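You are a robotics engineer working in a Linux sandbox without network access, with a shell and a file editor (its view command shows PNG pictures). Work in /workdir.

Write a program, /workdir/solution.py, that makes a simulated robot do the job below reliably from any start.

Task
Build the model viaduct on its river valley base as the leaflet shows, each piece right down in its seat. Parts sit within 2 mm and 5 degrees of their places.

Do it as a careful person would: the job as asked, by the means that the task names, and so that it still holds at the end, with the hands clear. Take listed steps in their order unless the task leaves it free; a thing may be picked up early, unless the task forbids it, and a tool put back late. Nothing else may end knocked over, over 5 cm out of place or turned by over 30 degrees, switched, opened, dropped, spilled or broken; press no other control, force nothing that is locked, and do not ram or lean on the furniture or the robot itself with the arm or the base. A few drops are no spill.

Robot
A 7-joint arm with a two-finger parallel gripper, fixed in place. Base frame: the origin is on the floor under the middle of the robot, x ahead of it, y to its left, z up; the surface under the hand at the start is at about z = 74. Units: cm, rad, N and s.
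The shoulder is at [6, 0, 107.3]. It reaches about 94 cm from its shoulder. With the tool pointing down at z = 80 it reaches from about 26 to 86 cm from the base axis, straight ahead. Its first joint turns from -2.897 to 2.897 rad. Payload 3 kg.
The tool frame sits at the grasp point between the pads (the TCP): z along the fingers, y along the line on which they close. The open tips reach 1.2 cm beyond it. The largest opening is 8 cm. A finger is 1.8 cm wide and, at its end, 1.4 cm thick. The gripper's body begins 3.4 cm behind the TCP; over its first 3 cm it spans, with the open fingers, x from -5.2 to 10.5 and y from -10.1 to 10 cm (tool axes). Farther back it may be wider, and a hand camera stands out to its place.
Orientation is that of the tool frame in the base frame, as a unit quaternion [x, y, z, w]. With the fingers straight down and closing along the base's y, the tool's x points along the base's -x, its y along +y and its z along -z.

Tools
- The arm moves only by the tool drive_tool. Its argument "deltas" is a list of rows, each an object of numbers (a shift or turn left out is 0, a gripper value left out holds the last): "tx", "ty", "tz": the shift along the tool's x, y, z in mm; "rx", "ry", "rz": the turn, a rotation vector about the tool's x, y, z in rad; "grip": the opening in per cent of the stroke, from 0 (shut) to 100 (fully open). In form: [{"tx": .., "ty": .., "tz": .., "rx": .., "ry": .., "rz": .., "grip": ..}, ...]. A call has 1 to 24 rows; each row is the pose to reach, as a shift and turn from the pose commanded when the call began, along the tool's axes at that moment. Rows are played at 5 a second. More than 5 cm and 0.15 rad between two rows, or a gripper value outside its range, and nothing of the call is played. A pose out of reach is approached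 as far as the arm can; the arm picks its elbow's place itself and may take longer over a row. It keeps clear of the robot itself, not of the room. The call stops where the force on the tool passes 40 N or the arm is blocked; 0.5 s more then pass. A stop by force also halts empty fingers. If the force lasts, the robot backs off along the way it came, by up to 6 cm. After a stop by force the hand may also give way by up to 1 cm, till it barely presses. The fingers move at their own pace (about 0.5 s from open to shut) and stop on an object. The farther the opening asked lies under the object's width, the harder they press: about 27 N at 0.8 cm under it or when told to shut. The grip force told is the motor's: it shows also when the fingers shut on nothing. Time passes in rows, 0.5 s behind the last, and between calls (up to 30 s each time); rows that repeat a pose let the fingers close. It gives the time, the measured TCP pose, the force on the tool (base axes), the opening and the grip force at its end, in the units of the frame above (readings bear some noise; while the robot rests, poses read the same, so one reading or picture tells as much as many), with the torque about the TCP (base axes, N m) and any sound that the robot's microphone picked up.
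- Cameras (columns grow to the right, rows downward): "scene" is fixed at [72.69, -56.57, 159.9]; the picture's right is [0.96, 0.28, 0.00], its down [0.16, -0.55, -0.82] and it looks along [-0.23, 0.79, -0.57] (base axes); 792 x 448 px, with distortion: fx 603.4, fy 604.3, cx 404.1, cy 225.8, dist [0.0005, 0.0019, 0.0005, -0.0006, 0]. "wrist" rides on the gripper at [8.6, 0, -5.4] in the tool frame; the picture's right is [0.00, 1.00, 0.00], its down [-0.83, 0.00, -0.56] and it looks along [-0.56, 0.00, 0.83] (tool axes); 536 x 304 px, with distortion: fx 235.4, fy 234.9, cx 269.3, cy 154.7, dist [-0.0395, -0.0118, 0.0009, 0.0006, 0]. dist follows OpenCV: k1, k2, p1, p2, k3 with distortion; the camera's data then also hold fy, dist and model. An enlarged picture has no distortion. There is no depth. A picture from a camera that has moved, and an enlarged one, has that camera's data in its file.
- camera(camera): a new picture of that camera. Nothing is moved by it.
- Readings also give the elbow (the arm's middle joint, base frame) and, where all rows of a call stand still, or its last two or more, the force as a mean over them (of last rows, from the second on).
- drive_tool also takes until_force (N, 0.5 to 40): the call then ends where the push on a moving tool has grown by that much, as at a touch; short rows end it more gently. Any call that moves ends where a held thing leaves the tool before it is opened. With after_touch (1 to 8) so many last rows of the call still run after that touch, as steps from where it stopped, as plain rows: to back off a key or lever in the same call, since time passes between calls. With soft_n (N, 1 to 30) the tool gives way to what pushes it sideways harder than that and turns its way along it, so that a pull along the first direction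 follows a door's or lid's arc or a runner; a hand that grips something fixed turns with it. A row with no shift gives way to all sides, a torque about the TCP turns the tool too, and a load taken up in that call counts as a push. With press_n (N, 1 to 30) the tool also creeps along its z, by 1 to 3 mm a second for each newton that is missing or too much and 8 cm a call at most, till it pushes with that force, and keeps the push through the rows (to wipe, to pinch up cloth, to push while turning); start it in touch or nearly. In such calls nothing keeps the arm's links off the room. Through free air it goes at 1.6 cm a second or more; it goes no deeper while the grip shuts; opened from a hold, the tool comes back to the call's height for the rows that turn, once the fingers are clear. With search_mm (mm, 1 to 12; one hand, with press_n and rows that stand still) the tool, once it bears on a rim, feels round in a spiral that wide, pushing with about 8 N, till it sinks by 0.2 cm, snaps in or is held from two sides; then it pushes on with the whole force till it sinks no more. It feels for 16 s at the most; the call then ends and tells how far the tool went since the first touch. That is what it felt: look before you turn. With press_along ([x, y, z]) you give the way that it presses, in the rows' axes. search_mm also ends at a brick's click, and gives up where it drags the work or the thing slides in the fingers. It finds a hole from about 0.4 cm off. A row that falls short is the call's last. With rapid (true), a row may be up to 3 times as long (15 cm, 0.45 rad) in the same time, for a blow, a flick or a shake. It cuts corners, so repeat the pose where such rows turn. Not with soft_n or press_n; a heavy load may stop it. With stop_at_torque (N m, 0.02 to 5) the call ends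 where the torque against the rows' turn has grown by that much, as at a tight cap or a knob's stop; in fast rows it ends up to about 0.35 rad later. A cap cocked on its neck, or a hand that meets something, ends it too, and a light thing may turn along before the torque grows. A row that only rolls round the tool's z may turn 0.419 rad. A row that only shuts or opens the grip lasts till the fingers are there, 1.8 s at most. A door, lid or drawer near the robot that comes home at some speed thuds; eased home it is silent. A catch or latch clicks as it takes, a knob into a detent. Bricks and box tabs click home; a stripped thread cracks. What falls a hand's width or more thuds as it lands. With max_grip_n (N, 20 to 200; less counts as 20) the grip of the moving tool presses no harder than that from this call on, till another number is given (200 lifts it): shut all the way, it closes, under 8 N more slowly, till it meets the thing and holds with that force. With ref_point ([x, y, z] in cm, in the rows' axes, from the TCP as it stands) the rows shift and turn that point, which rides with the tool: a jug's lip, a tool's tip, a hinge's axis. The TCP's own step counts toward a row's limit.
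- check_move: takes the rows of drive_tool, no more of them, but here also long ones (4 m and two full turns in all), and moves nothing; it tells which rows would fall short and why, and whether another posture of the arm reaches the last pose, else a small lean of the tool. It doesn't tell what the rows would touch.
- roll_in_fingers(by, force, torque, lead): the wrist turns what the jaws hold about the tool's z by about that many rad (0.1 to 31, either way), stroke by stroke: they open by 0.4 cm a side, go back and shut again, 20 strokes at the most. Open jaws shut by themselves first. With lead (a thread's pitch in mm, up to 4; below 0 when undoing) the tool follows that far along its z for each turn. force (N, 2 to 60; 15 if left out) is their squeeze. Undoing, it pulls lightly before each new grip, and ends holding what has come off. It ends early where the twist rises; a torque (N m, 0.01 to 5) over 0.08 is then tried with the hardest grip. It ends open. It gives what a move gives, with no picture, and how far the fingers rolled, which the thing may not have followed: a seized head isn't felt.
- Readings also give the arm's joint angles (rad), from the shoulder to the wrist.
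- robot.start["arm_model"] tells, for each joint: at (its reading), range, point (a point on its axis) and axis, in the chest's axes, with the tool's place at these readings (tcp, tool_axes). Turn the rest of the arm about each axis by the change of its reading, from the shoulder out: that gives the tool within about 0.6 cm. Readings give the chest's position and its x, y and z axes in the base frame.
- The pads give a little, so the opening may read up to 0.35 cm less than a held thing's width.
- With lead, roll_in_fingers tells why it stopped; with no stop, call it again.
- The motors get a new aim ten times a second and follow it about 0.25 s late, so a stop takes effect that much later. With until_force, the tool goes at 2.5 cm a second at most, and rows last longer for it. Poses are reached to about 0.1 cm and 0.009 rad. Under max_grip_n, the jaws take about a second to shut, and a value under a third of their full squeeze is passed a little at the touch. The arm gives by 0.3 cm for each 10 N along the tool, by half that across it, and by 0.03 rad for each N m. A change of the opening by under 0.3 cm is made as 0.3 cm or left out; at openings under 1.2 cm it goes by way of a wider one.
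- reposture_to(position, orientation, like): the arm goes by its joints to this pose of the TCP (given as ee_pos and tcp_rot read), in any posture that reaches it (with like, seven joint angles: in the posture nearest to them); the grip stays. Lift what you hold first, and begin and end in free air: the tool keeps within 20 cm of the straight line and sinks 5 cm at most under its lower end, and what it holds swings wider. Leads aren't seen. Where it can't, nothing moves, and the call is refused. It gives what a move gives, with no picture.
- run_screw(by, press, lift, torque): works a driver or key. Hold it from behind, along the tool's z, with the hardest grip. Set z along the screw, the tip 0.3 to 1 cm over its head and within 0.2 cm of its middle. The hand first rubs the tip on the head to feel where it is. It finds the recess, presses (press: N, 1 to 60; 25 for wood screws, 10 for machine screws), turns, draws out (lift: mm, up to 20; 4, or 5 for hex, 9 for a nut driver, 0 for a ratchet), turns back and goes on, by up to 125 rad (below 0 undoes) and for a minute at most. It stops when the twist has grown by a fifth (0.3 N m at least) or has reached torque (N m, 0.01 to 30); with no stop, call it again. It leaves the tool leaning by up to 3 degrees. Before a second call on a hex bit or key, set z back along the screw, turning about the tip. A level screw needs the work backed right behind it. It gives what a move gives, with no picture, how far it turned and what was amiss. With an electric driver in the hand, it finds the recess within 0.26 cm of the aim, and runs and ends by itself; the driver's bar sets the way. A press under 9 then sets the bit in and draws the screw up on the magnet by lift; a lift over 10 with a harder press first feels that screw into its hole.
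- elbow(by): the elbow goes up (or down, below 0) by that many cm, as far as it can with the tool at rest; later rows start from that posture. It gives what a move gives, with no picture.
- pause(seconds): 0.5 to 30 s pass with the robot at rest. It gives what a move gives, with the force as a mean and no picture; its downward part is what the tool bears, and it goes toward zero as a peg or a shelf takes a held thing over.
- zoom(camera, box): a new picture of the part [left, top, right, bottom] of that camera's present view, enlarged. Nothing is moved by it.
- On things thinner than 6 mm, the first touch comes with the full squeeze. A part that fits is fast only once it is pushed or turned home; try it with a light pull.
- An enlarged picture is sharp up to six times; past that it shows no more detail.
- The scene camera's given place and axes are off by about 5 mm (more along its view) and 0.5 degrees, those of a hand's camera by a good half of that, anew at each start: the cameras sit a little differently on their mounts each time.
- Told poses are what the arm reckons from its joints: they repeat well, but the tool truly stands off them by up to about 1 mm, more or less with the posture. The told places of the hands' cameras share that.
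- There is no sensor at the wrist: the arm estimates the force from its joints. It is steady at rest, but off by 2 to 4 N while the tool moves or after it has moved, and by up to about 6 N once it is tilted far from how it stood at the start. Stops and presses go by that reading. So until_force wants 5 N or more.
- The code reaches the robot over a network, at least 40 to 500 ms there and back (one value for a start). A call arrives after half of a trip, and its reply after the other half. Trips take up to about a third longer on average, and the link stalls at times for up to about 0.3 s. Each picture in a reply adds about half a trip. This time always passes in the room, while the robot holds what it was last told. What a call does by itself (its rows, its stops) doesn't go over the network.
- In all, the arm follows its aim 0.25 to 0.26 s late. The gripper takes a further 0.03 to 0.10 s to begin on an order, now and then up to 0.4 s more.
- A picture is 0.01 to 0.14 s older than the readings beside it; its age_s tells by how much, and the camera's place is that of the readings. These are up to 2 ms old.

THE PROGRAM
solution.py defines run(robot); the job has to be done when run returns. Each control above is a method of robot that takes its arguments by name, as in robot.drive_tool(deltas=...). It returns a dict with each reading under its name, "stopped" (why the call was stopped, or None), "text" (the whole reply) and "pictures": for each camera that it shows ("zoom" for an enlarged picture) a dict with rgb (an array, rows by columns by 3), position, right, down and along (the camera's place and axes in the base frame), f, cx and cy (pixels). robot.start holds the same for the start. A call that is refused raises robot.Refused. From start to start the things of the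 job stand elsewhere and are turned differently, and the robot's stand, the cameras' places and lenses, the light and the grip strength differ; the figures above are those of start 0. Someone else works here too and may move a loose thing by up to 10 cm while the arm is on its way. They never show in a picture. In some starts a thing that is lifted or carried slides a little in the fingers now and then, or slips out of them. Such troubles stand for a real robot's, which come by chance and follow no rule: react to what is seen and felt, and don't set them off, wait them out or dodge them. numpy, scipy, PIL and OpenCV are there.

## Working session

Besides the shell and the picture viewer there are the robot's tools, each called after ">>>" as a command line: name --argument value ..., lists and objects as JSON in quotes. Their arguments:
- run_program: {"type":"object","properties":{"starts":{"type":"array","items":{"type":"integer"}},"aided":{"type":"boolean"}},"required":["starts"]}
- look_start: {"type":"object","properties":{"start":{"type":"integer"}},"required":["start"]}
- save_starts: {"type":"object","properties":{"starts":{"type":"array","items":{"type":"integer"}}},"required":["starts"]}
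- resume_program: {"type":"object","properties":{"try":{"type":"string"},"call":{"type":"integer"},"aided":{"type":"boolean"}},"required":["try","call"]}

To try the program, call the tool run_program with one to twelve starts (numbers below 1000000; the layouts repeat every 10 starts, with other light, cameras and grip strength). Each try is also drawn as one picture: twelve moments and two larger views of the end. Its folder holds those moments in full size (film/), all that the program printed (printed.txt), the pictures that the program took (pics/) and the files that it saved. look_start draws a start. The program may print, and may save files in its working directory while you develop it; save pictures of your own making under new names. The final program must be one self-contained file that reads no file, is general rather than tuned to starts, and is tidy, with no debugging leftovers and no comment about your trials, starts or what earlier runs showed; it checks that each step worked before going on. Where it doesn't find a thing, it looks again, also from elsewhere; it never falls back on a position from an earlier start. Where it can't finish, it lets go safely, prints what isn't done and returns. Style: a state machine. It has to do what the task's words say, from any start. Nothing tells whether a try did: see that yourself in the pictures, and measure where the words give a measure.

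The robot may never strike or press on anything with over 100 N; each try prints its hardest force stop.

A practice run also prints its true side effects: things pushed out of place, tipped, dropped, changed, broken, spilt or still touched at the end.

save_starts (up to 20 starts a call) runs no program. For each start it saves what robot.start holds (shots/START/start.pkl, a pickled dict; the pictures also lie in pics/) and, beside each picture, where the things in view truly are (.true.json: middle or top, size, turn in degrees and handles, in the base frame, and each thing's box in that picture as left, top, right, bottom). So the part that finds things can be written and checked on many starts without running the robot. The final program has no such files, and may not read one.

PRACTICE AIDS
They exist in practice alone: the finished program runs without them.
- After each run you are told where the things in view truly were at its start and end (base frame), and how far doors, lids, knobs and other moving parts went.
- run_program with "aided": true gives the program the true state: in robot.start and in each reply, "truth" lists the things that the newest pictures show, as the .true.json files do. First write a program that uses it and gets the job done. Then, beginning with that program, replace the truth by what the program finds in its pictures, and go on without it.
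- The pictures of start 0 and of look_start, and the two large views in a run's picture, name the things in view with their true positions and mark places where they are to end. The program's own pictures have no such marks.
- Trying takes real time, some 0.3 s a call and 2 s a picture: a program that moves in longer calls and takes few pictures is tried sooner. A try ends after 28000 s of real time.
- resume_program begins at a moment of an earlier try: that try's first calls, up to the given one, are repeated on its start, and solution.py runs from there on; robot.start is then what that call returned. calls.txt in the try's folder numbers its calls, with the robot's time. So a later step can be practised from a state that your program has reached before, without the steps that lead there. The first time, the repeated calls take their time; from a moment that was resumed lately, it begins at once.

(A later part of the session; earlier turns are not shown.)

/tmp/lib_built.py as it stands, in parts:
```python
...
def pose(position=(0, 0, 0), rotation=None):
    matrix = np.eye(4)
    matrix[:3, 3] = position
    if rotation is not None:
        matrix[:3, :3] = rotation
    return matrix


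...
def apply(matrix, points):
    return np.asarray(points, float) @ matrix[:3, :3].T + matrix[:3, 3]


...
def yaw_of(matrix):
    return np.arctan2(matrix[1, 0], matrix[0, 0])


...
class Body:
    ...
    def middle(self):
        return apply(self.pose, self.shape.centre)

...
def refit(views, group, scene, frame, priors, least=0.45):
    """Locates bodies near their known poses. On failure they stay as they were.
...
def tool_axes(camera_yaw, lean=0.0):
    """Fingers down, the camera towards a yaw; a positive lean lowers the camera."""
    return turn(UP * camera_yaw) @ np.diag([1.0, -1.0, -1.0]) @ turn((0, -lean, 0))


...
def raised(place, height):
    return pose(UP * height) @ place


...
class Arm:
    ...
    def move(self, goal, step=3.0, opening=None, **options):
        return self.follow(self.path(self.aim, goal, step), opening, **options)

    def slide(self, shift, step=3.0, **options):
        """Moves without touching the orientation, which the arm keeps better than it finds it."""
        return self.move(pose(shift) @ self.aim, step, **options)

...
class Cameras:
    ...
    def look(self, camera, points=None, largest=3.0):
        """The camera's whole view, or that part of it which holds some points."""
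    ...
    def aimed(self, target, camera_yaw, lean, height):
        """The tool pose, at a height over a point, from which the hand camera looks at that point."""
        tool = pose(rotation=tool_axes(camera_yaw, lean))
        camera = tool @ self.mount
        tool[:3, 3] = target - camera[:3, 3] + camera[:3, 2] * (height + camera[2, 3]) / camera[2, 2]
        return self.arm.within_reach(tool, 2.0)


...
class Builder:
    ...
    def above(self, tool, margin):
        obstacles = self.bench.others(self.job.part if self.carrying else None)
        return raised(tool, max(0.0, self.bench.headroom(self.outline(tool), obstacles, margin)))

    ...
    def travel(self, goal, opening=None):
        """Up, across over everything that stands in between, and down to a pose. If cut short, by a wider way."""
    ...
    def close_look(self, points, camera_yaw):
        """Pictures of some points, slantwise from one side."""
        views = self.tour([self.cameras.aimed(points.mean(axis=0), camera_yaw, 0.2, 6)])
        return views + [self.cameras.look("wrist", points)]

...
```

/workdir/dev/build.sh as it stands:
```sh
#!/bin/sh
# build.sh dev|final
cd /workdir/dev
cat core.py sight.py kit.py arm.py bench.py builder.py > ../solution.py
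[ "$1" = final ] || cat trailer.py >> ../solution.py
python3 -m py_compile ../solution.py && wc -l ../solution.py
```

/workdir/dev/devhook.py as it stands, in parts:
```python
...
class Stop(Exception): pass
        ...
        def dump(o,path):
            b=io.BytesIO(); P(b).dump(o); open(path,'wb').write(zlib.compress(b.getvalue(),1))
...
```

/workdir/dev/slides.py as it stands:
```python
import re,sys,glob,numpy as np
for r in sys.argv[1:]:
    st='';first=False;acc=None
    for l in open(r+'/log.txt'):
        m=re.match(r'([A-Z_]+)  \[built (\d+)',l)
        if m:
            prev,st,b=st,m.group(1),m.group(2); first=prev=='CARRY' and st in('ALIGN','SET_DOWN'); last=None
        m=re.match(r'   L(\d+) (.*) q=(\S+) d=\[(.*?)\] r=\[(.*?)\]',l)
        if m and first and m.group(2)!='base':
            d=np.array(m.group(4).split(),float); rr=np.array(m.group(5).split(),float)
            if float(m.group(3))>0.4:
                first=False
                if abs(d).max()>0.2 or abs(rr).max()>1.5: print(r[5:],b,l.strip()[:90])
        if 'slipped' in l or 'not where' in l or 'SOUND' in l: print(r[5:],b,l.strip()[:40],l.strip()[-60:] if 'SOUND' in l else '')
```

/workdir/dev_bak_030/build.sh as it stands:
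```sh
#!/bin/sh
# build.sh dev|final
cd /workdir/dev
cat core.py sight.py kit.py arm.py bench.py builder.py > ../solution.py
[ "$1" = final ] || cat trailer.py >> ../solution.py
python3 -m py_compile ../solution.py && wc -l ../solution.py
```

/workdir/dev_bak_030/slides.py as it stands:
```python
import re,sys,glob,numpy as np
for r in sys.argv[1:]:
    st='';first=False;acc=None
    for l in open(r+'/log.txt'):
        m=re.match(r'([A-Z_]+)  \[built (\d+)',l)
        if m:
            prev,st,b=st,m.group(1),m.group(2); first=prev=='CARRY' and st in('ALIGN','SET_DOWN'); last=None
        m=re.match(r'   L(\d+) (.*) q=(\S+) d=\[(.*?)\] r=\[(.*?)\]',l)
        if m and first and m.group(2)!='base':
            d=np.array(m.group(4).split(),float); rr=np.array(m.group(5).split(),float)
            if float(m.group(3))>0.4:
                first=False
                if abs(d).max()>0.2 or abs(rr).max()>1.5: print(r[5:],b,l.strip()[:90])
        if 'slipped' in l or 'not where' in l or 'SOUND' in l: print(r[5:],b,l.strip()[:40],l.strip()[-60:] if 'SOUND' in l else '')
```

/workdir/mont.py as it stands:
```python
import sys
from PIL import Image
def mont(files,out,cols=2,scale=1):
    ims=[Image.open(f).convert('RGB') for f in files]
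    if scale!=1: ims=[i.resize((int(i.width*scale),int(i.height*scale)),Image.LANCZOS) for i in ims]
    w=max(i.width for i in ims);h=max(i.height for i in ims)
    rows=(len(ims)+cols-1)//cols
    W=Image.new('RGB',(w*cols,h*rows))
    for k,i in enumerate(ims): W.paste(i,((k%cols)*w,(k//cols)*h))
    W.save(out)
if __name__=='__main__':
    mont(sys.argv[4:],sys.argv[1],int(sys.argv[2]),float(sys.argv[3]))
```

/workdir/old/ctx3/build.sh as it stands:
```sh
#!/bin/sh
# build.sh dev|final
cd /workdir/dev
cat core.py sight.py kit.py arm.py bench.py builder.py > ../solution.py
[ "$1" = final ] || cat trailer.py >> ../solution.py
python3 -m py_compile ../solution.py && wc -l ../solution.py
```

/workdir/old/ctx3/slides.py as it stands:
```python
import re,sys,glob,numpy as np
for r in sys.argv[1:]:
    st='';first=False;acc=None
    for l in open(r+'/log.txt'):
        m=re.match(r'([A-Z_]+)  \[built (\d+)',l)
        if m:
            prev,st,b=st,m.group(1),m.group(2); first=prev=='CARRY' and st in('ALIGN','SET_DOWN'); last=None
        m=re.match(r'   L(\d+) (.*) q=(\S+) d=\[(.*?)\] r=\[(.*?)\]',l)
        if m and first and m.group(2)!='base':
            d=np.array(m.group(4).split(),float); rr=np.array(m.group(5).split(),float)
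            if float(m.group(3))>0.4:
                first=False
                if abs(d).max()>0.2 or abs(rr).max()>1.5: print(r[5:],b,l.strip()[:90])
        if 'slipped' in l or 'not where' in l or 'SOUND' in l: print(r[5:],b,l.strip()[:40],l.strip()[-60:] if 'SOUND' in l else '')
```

```bash
cd /workdir; ls runs/030_start59/snap | head -50 | tr '\n' ' '; ls runs/030_start52/snap | tr '\n' ' '; cat dev/hk_touch.py dev/hk_drop.py; cat > dev/hk_tray.py <<'E'
import numpy as np, cv2
def before(L,b,state,S,log,cfg):
    arm,bench=b.arm,b.bench
    tray=[t for t in bench.trays if 'track' in t.kind.name][0]
    free=[(x,y) for x,y in L.HOLDERS if all(np.linalg.norm(p.middle[:2]-L.apply(tray.pose,(x,y,0))[:2])>2 for p in bench.loose)]
    log('free',free)
    x,y=min(free,key=lambda h:h[1])
    pts=L.apply(tray.pose,[(x-6,y-1,1),(x+6,y+1,1.3)])
    yaw=L.yaw_of(tray.pose)
    t=b.cameras.aimed(L.apply(tray.pose,(x,y,1.2)),yaw,0.0,4); b.travel(b.above(t,1.5))
    v=b.cameras.look('wrist',pts,4.0); import tools
    cv2.imwrite('holder0.png',v.rgb.astype(np.uint8)[...,::-1])
    v=b.cameras.look('wrist',L.apply(tray.pose,[(x+4,y-1,1),(x+6,y+1,1.3)]),6.0); cv2.imwrite('holder1.png',v.rgb.astype(np.uint8)[...,::-1])
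    import pickle; pickle.dump((v.f,v.centre,v.pose,tray.pose@L.pose((x,y,0))),open('holder1.pkl','wb'))
    t=tray.pose@L.pose((0,-8.0,1.2+0.15),L.tool_axes(0))
    b.travel(L.raised(t,3),0.0); arm.move(t,0.5,until_force=8)
    d=tray.pose[:3,1]
    arm.slide(d*0.8,0.15,until_force=12)
    arm.slide(-d*1.0,0.5); arm.slide(L.UP*5)
    views=b.close_look(L.apply(tray.pose,[(-6,-6.5,0),(6,-6.5,0)]),yaw+np.pi)
    L.refit(views,[tray],bench.things,tray.pose,L.LYING)
    raise SystemError('done')
E
```

```text
0015_select.pkl 0022_align.pkl 0032_select.pkl 0043_align.pkl 0053_select.pkl 0060_align.pkl 0070_select.pkl 0077_align.pkl 0087_select.pkl 0094_align.pkl 0104_select.pkl 0121_select.pkl 0138_select.pkl 0146_align.pkl 0156_select.pkl 0163_align.pkl 0177_select.pkl 0184_align.pkl 0195_select.pkl 0223_select.pkl 0240_select.pkl 0248_align.pkl 0262_select.pkl 0271_align.pkl 0285_select.pkl 0293_align.pkl 0308_select.pkl 0315_align.pkl 0326_select.pkl 0333_align.pkl 0351_select.pkl 0358_align.pkl 0372_select.pkl 0380_align.pkl 0392_select.pkl 0406_select.pkl 0416_select.pkl 0448_select.pkl 0462_select.pkl 0464_select.pkl 0466_select.pkl 0468_select.pkl 0488_select.pkl 0499_select.pkl 0501_select.pkl 0503_select.pkl 0505_select.pkl 0015_select.pkl 0023_align.pkl 0033_select.pkl 0040_align.pkl 0050_select.pkl 0057_align.pkl 0067_select.pkl 0074_align.pkl 0084_select.pkl 0091_align.pkl 0101_select.pkl 0119_select.pkl 0127_align.pkl 0138_select.pkl 0145_align.pkl 0156_select.pkl 0164_align.pkl 0178_select.pkl 0186_align.pkl 0200_select.pkl 0209_align.pkl 0226_select.pkl 0234_align.pkl 0245_select.pkl 0253_align.pkl 0264_select.pkl 0272_align.pkl 0289_align.pkl 0309_align.pkl 0329_align.pkl 0336_align.pkl 0360_align.pkl 0367_align.pkl 0374_align.pkl 0385_select.pkl 0399_select.pkl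 0409_select.pkl 0417_align.pkl 0439_select.pkl 0467_select.pkl 0480_select.pkl 0493_select.pkl import numpy as np
from tools import f
def before(L,b,state,S,log,cfg):
    if state.__name__!='insert': return
    arm,job=b.arm,b.job; R=b.bench.base.pose[:3,:3]; home=b.hover(0); rot=arm.aim[:3,:3]
    def go(dx,dy,h,step,**k):
        return arm.move(L.pose(home[:3,3]+R@(dx,dy,0)+L.UP*h,rot),step,**k)
    for dx,dy in cfg['grid']:
        go(dx,dy,1.2,0.4); go(dx,dy,0.85,0.2)
        p0=(arm.tool[:3,3]-home[:3,3])@R
        keep=L.pose(home[:3,3]+R@(dx,dy,0)+L.UP*0.3,rot)
        path=arm.path(arm.aim,keep,0.2)+[keep]*3
        rows=[dict(zip(("tx","ty","tz","rx","ry","rz"),(L.pose_twist(L.inverse(arm.aim)@p)*(10,10,10,1,1,1)).tolist())) for p in path]
        r=arm.robot.drive_tool(deltas=rows); arm.note(r); arm.aim=keep
        log('TOUCH want',f([dx,dy]),'over',f(p0),'at',f((arm.tool[:3,3]-home[:3,3])@R),'F',f(np.array(r['contact_force'])@R,1),'T',f(np.array(r['wrist_torque'])@R))
        rows=[dict(zip(("tx","ty","tz","rx","ry","rz"),(L.pose_twist(L.inverse(arm.aim)@p)*(10,10,10,1,1,1)).tolist())) for p in arm.path(keep,L.raised(keep,0.9),0.3)]
        arm.note(arm.robot.drive_tool(deltas=rows)); arm.aim=L.raised(keep,0.9)
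    b.cameras.look('wrist')
    return lambda: None
"""dev-only: lets a carried part fall on purpose, to practise the recovery"""
import numpy as np
from tools import f
done=set()
def before(L,b,state,S,log,cfg):
    if state.__name__=='select' and cfg.get('log_loose',1):
        log('   LOOSE',' '.join('%s%s lie%d up%.0f'%(p.kind.name[:5],f(p.middle,1),p.lie,np.degrees(np.arccos(min(1,p.up[2])))) for p in b.bench.loose if p.lie or p.stopovers or p.up[2]<.9997))
    if state.__name__!='carry' or b.job.step is None: return
    d=cfg['drops'].get(str(b.job.step))
    if not d or b.job.step in done: return
    done.add(b.job.step); arm=b.arm
    rise,ahead,tilt=d
    arm.slide(L.UP*1.5,0.7)
    way=L.unit((b.hover(0)-arm.aim)[:3,3]*(1,1,0))
    goal=L.pose(L.UP*(rise-1.5)+way*ahead)@arm.aim@L.pose(rotation=L.turn((np.radians(tilt),0,0)))
    arm.move(goal,2.0)
    log('   DROP at',f(arm.tool[:3,3]))
    arm.follow([L.raised(arm.aim,1.0),L.raised(arm.aim,2.0)],b.job.grip.width+1.0)
    return b.slipped_out
```

```bash
cd /workdir; echo '{"overlay":0,"record":1,"joints":1,"max_setbacks":12,"resume":"/workdir/runs/030_start52/snap/0264_select.pkl","hook":"hk_tray"}' > dev/cfg.json; sh dev/build.sh dev
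```

```text
1854 ../solution.py
```

>>> resume_program --try "030_start52" --call 264

```text
start 52: the program ran to its end; ended at 533 s after 13 calls; force stops 0; side effects: none; picture: runs/031_start52/film.png
truly, at the start (base frame, cm): river valley base middle [44.6, 60.1, 76.2], turned -41.0 degrees; pier footing middle [50.1, 22.7, 76.1], turned -42.0 degrees; viaduct pier middle [58.5, 28.9, 77.6], turned -42.0 degrees; viaduct abutment middle [64.6, 36.9, 81.9], turned -42.0 degrees; pier footing middle [54.7, 18.5, 76.1], turned -42.0 degrees; viaduct pier middle [64.4, 23.5, 77.6], turned -42.0 degrees; viaduct abutment middle [71.4, 30.7, 81.9], turned -42.0 degrees; viaduct arch middle [6.4, 68.5, 77.9], turned -40.0 degrees; viaduct arch middle [13.1, 76.4, 77.9], turned -40.0 degrees; viaduct arch middle [19.9, 84.4, 77.9], turned -40.0 degrees; ballasted track middle [29.4, 42.0, 75.2], turned -39.0 degrees; brick parapet middle [21.7, 54.9, 76.0], turned -39.0 degrees; brick parapet middle [32.6, 46.1, 76.0], turned -39.0 degrees; brick parapet middle [43.5, 37.3, 76.0], turned -39.0 degrees; brick parapet middle [24.0, 57.7, 76.0], turned -39.0 degrees; brick parapet middle [34.9, 48.9, 76.0], turned -39.0 degrees
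truly, at the end (base frame, cm): river valley base middle [44.6, 60.1, 76.2], turned -41.0 degrees; pier footing middle [41.8, 65.1, 76.9], turned -41.0 degrees; viaduct pier middle [41.8, 65.1, 80.6], turned -41.0 degrees; viaduct abutment middle [32.9, 73.0, 84.9], turned 139.0 degrees; pier footing middle [49.9, 58.0, 76.9], turned -41.0 degrees; viaduct pier middle [49.9, 58.0, 80.6], turned -41.0 degrees; viaduct abutment middle [58.9, 50.3, 84.9], turned -41.0 degrees; viaduct arch middle [37.8, 68.7, 86.4], turned -41.0 degrees; viaduct arch middle [54.0, 54.5, 86.4], turned 139.0 degrees; viaduct arch middle [45.8, 61.6, 86.4], turned -41.0 degrees; ballasted track middle [45.8, 61.6, 90.3], turned -41.0 degrees; brick parapet middle [39.3, 70.4, 90.5], turned -41.0 degrees; brick parapet middle [33.0, 46.5, 76.0], turned -39.0 degrees; brick parapet middle [43.8, 37.7, 76.0], turned -39.0 degrees; brick parapet middle [55.5, 56.3, 90.5], turned 139.0 degrees; brick parapet middle [35.2, 49.3, 76.0], turned -39.0 degrees
Traceback (most recent call last):
  File "/workdir/dev/devhook.py", line 99, in run
    import importlib; state=importlib.import_module(cfg['hook']).before(L,b,state,S,log,cfg) or state
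                            ~~~~~~~~~~~~~~~~~~~~~~~~~~~~~~~~~~~~~~~~~~~^^^^^^^^^^^^^^^^^^^^^
  File "/workdir/dev/hk_tray.py", line 22, in before
    raise SystemError('done')
SystemError: done
```

```bash
cd /workdir; grep -v miss runs/031_start52/log.txt | cut -c1-150 | head -20; python3 mont.py /tmp/w.png 1 1.5 runs/031_start52/holder0.png runs/031_start52/holder1.png
```

```text
SELECT  [built 12, clock 0, real 0, call 264] 
free [(-14, 1.2), (-14, 4.82)]
   #265 drive n=24  -> [27.83 55.64 95.61] yaw-81.8 lean0.1 F[-1.6 0.8 0.9] gap2.42/0 J[1.8 0.3 -0.6 2.0 0.2 0.9 -0.7]  
   #266 drive n=17  -> [20.06 56.28 79.19] yaw-39.2 lean0.3 F[-0.5 -0.3 0.9] gap2.42/0 J[1.7 0.6 -0.3 2.1 0.4 0.5 -1.4]  
   #269 drive n=9  -> [26.87 38.99 78.34] yaw-39.0 lean0.1 F[-0.1 -0.1 0.3] gap0.00/21 J[1.5 0.4 -0.3 2.5 0.5 0.3 -1.7]  
   #270 drive n=8 {'until_force': 8} -> [26.93 38.94 75.31] yaw-39.0 lean0.1 F[-0.8 0.6 0.5] gap0.00/22 J[1.4 0.5 -0.2 2.5 0.5 0.2 -1.8]  
   #271 drive n=7 {'until_force': 12} -> [27.39 39.52 75.36] yaw-39.0 lean0.1 F[-2.3 0.0 1.1] gap0.00/21 J[1.4 0.5 -0.2 2.5 0.5 0.2 -1.8]  
   #272 drive n=3  -> [26.78 38.76 75.31] yaw-39.0 lean0.1 F[-0.3 -0.2 0.4] gap0.00/21 J[1.4 0.5 -0.2 2.5 0.5 0.2 -1.8]  
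   #273 drive n=3  -> [26.74 38.73 80.36] yaw-39.2 lean0.1 F[-0.6 0.6 0.2] gap0.00/21 J[1.6 0.3 -0.4 2.6 0.4 0.3 -1.7]  
   #274 drive n=24  -> [27.31 39.87 80.33] yaw-164.3 lean7.8 F[-1.7 1.6 1.3] gap0.00/21 J[2.1 0.5 -0.8 2.5 0.9 0.3 0.2]  
   #275 drive n=13  -> [27.61 40.28 79.95] yaw141.1 lean11.3 F[-0.7 0.4 0.8] gap0.00/21 J[2.3 0.7 -1.0 2.4 0.9 0.6 1.2]  
   L001 track tray q=0.75 d=[-0.07 0.63 -0.00] r=[-0.0 0.0 0.1] (0.1s)
Traceback (most recent call last):
  File "/workdir/dev/devhook.py", line 99, in run
    import importlib; state=importlib.import_module(cfg['hook']).before(L,b,state,S,log,cfg) or state
                            ~~~~~~~~~~~~~~~~~~~~~~~~~~~~~~~~~~~~~~~~~~~^^^^^^^^^^^^^^^^^^^^^
  File "/workdir/dev/hk_tray.py", line 22, in before
    raise SystemError('done')
SystemError: done
```

View /tmp/w.png

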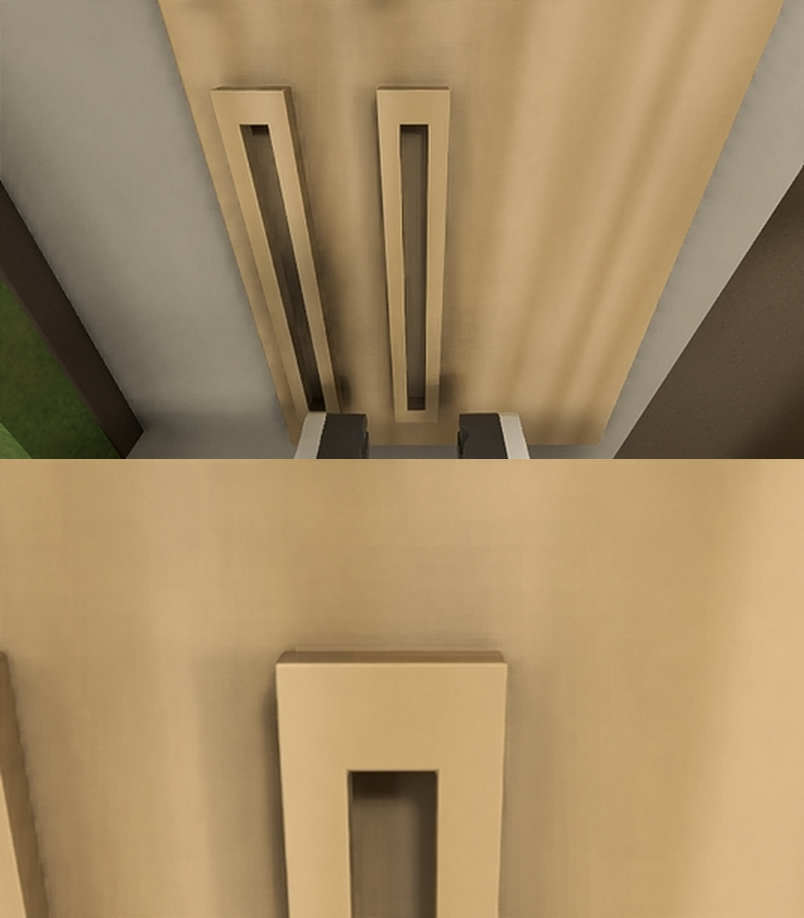

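```bash
cd /workdir; python3 dev/slides.py $(ls -d runs/0* | while read r; do [ -f $r/log.txt ] && echo $r; done) 2>&1 | grep -v "^02[2346-9]" | cut -c1-110 | head -70; echo; cat runs/*/log.txt | grep "^APPROACH" | sed 's/.*\] \(.*\) step.*/\1/' | grep -v APPROACH | sort | uniq -c
```

```text
012_start2 9 !! SETBACK the part slipped out 
013_start4 5 L053 abutment q=0.76 d=[0.11 -0.03 0.37] r=[-0.2 -0.4 0.0] (0.1s)
015_start7 0 L019 pier footing q=0.77 d=[0.01 -0.06 1.39] r=[0.2 -0.2 -0.1] (0.1s)
018_start5 8 L070 arch q=0.77 d=[0.11 -0.02 0.55] r=[0.0 -1.5 0.1] (0.1s)
018_start5 9 L081 track q=0.85 d=[-0.00 -0.02 0.29] r=[0.6 -0.5 0.2] (0.1s)
019_start31 14 L168 parapet q=0.67 d=[0.04 -0.08 0.36] r=[0.0 0.2 -0.1] (0.1s)
019_start31 16 !! SETBACK the hut slipped out 
019_start36 1 !! SETBACK the pier footing is not where 
019_start36 5 L054 abutment q=0.78 d=[-0.06 -0.05 0.38] r=[-0.2 -0.5 -0.2] (0.1s)
019_start36 7 !! SETBACK the arch slipped out 
019_start36 8 L088 arch q=0.63 d=[0.05 0.06 0.03] r=[0.3 -2.5 -0.4] (0.2s)
021_start44 2 L027 pier q=0.86 d=[0.03 -0.00 0.74] r=[-0.1 0.0 -0.0] (0.1s)
021_start44 5 !! SETBACK the abutment slipped out 
021_start44 5 L276 abutment q=0.75 d=[0.04 0.00 0.24] r=[0.3 0.1 -0.2] (0.1s)
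025_start40 4 L053 abutment q=0.63 d=[-0.01 0.01 0.40] r=[-0.1 -1.1 -0.2] (0.1s)
025_start40 8 !! SETBACK the arch slipped out 
025_start42 3 L044 pier q=0.75 d=[-0.01 0.01 0.91] r=[-0.6 -0.3 0.1] (0.1s)
025_start42 5 L139 abutment q=0.79 d=[0.03 -0.00 0.48] r=[0.2 -0.3 0.1] (0.1s)
030_start50 10 !! SETBACK the parapet is not where it w 
030_start51 1 !! SETBACK the pier footing slipped out 
030_start52 5 L079 abutment q=0.84 d=[0.01 -0.00 0.60] r=[0.0 -0.6 0.2] (0.1s)
030_start52 12 L345 parapet q=0.47 d=[-0.00 -0.01 0.02] r=[-0.4 3.0 0.2] (0.1s)
030_start52 12 !! SETBACK the parapet is not where it w 
030_start52 12 !! SETBACK the parapet is not where it w 
030_start52 12 !! SETBACK the parapet is not where it w 
030_start53 15 L330 parapet q=0.44 d=[-0.02 0.02 -0.35] r=[-0.0 0.2 0.2] (0.1s)
030_start55 0 !! SETBACK the pier footing is not where 
030_start56 0 !! SETBACK the pier footing slipped out 
030_start56 7 !! SETBACK the arch slipped out 
030_start57 12 !! SETBACK the parapet is not where it w 
030_start58 4 L054 abutment q=0.75 d=[0.01 0.00 0.68] r=[0.4 -0.8 -0.1] (0.1s)

     63 abutment
    107 arch
     12 hut
    157 parapet
     60 pier
     65 pier footing
     27 track
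```

```bash
cd /workdir; grep -n "SETBACK\|^START_AFRESH\|^SURVEY\|^SET_DOWN" runs/030_start56/log.txt | cut -c1-110 | tail -22; python3 dev/q.py 030_start56 START_AFRESH 42 | cut -c1-125
```

```text
3:SURVEY  [built 0, clock 0, real 14, call 1] 
57:!! SETBACK the pier footing slipped out
299:SET_DOWN  [built 5, clock 320, real 492, call 130] 
415:!! SETBACK the arch slipped out
517:!! SETBACK the arch does not go down into its seat
541:!! SETBACK the arch is not to be seen over its seat
564:!! SETBACK the arch is not to be seen over its seat
587:!! SETBACK the arch is not to be seen over its seat
614:!! SETBACK the arch is not to be seen over its seat
615:START_AFRESH  [built 8, clock 596, real 901, call 261] 
621:SET_DOWN  [built 8, clock 606, real 916, call 263] 
642:SURVEY  [built 8, clock 615, real 927, call 270] 
744:!! SETBACK no arch can be taken
745:START_AFRESH  [built 8, clock 808, real 1214, call 316] 
747:SURVEY  [built 8, clock 808, real 1214, call 316] 
844:!! SETBACK no arch can be taken
845:START_AFRESH  [built 8, clock 1032, real 1512, call 363] 
START_AFRESH b8 
CARRY b8 
   #262 n=3  -> [46.10 60.86 98.60] yaw-41.5 lean9.7 F[1.3 2.4 -3.4] gap5.79/22  
   #263 n=22  -> [14.91 76.77 82.56] yaw-79.5 lean10.4 F[-0.4 -3.8 10.4] gap5.79/22  
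SET_DOWN b8 
   L195 arch q=0.01 d=[0 0 0.05] r=[0.0 0.0 0.0] (+3, best 0.03)
   #265 n=3 uf8 -> [14.95 76.78 82.58] yaw-79.5 lean10.1 F[-0.1 -1.9 0.5] gap5.79/22 STOP row 3: the force on the tool change
RELEASE b8 
   #266 n=2  -> [14.98 76.71 82.49] yaw-80.0 lean10.3 F[0.4 0.8 0.9] gap7.59/0  
   #267 n=7 uf8 -> [14.93 76.71 80.94] yaw-80.0 lean10.3 F[1.3 -0.7 0.5] gap7.59/0  
   #268 n=4  -> [14.88 76.71 84.24] yaw-80.0 lean10.3 F[-0.4 0.3 -0.9] gap7.59/0  
VERIFY b8 
   L199 arch q=0.25 d=[0.02 -0.13 -0] r=[0.0 -0.0 0.6] (+3, best 0.93 after d=[-2.45 -0.15 -0.01] r=[0.0 0.0 0.6])
SELECT b8 
SURVEY b8 
   #271 n=8  -> [14.93 76.76 101.01] yaw-80.0 lean10.3 F[1.3 0.6 -1.9] gap7.59/0  
   #272 n=2  -> [14.91 76.79 100.97] yaw-80.0 lean10.3 F[0.8 0.3 -1.7] gap8.00/0  
   #273 n=8  -> [14.80 60.84 101.05] yaw-111.5 lean0.2 F[-1.1 4.0 0.1] gap8.00/0  
   #275 n=12  -> [42.62 45.47 101.08] yaw-56.6 lean11.9 F[-1.8 1.1 -0.4] gap8.00/0  
   #277 n=21  -> [34.58 48.06 101.00] yaw-131.4 lean15.1 F[-0.3 3.1 -0.5] gap8.00/0  
   #279 n=18  -> [39.05 51.74 101.04] yaw153.3 lean0.3 F[0.2 0.6 0.6] gap8.00/0  
   #281 n=10  -> [42.68 27.58 100.98] yaw-171.4 lean12.0 F[0.2 0.6 -1.0] gap8.00/0  
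   #283 n=19  -> [64.48 17.33 100.95] yaw-91.6 lean0.2 F[-2.4 1.3 -0.2] gap8.00/0  
   L203 base q=0.72 d=[-0.01 -0.02 -0.02] r=[0.1 -0.0 0.2]
   calibrate [-0.098 0.070 0.229] [039 006 -005] rise 00
   L205 base q=0.74 d=[0 0.01 -0] r=[0.0 -0.0 -0.0]
   search masonry tray spots=2516 views=6: [61.29 27.16 74.00]132.7 [15.44 78.30 73.97]130.3 [61.07 18.59 74.01]42.8
   search hut spots=4895 views=6: [58.59 15.55 74.61]-46.7
   search arch tray spots=1999 views=6: [14.77 79.08 73.96]130.5 [5.00 79.84 73.97]40.2 [35.04 39.92 73.99]45.1
   search arch spots=2622 views=6: 
   search arch spots=2622 views=6: 
   search arch spots=2622 views=6: 
   search arch spots=2622 views=6: 
   search arch spots=2622 views=6: 
   search arch spots=2622 views=6: 
   search track tray spots=1515 views=6: [31.89 45.91 73.97]135.0 [36.13 41.67 73.99]135.1 [-1.08 83.92 73.97]130.2
   search track spots=1197 views=6: [29.05 43.13 74.56]135.1
   search parapet spots=6 views=6: 
   search track spots=1197 views=6: [29.05 43.13 74.56]-44.9
   search parapet spots=6 views=6: [35.30 49.35 75.18]-44.9 [42.70 36.86 75.18]-44.9 [32.75 46.80 75.18]-44.9 [22.86 56.69 75
   calibrate [-0.111 0.057 0.206] [037 010 -005] rise 00
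SELECT b8 
```

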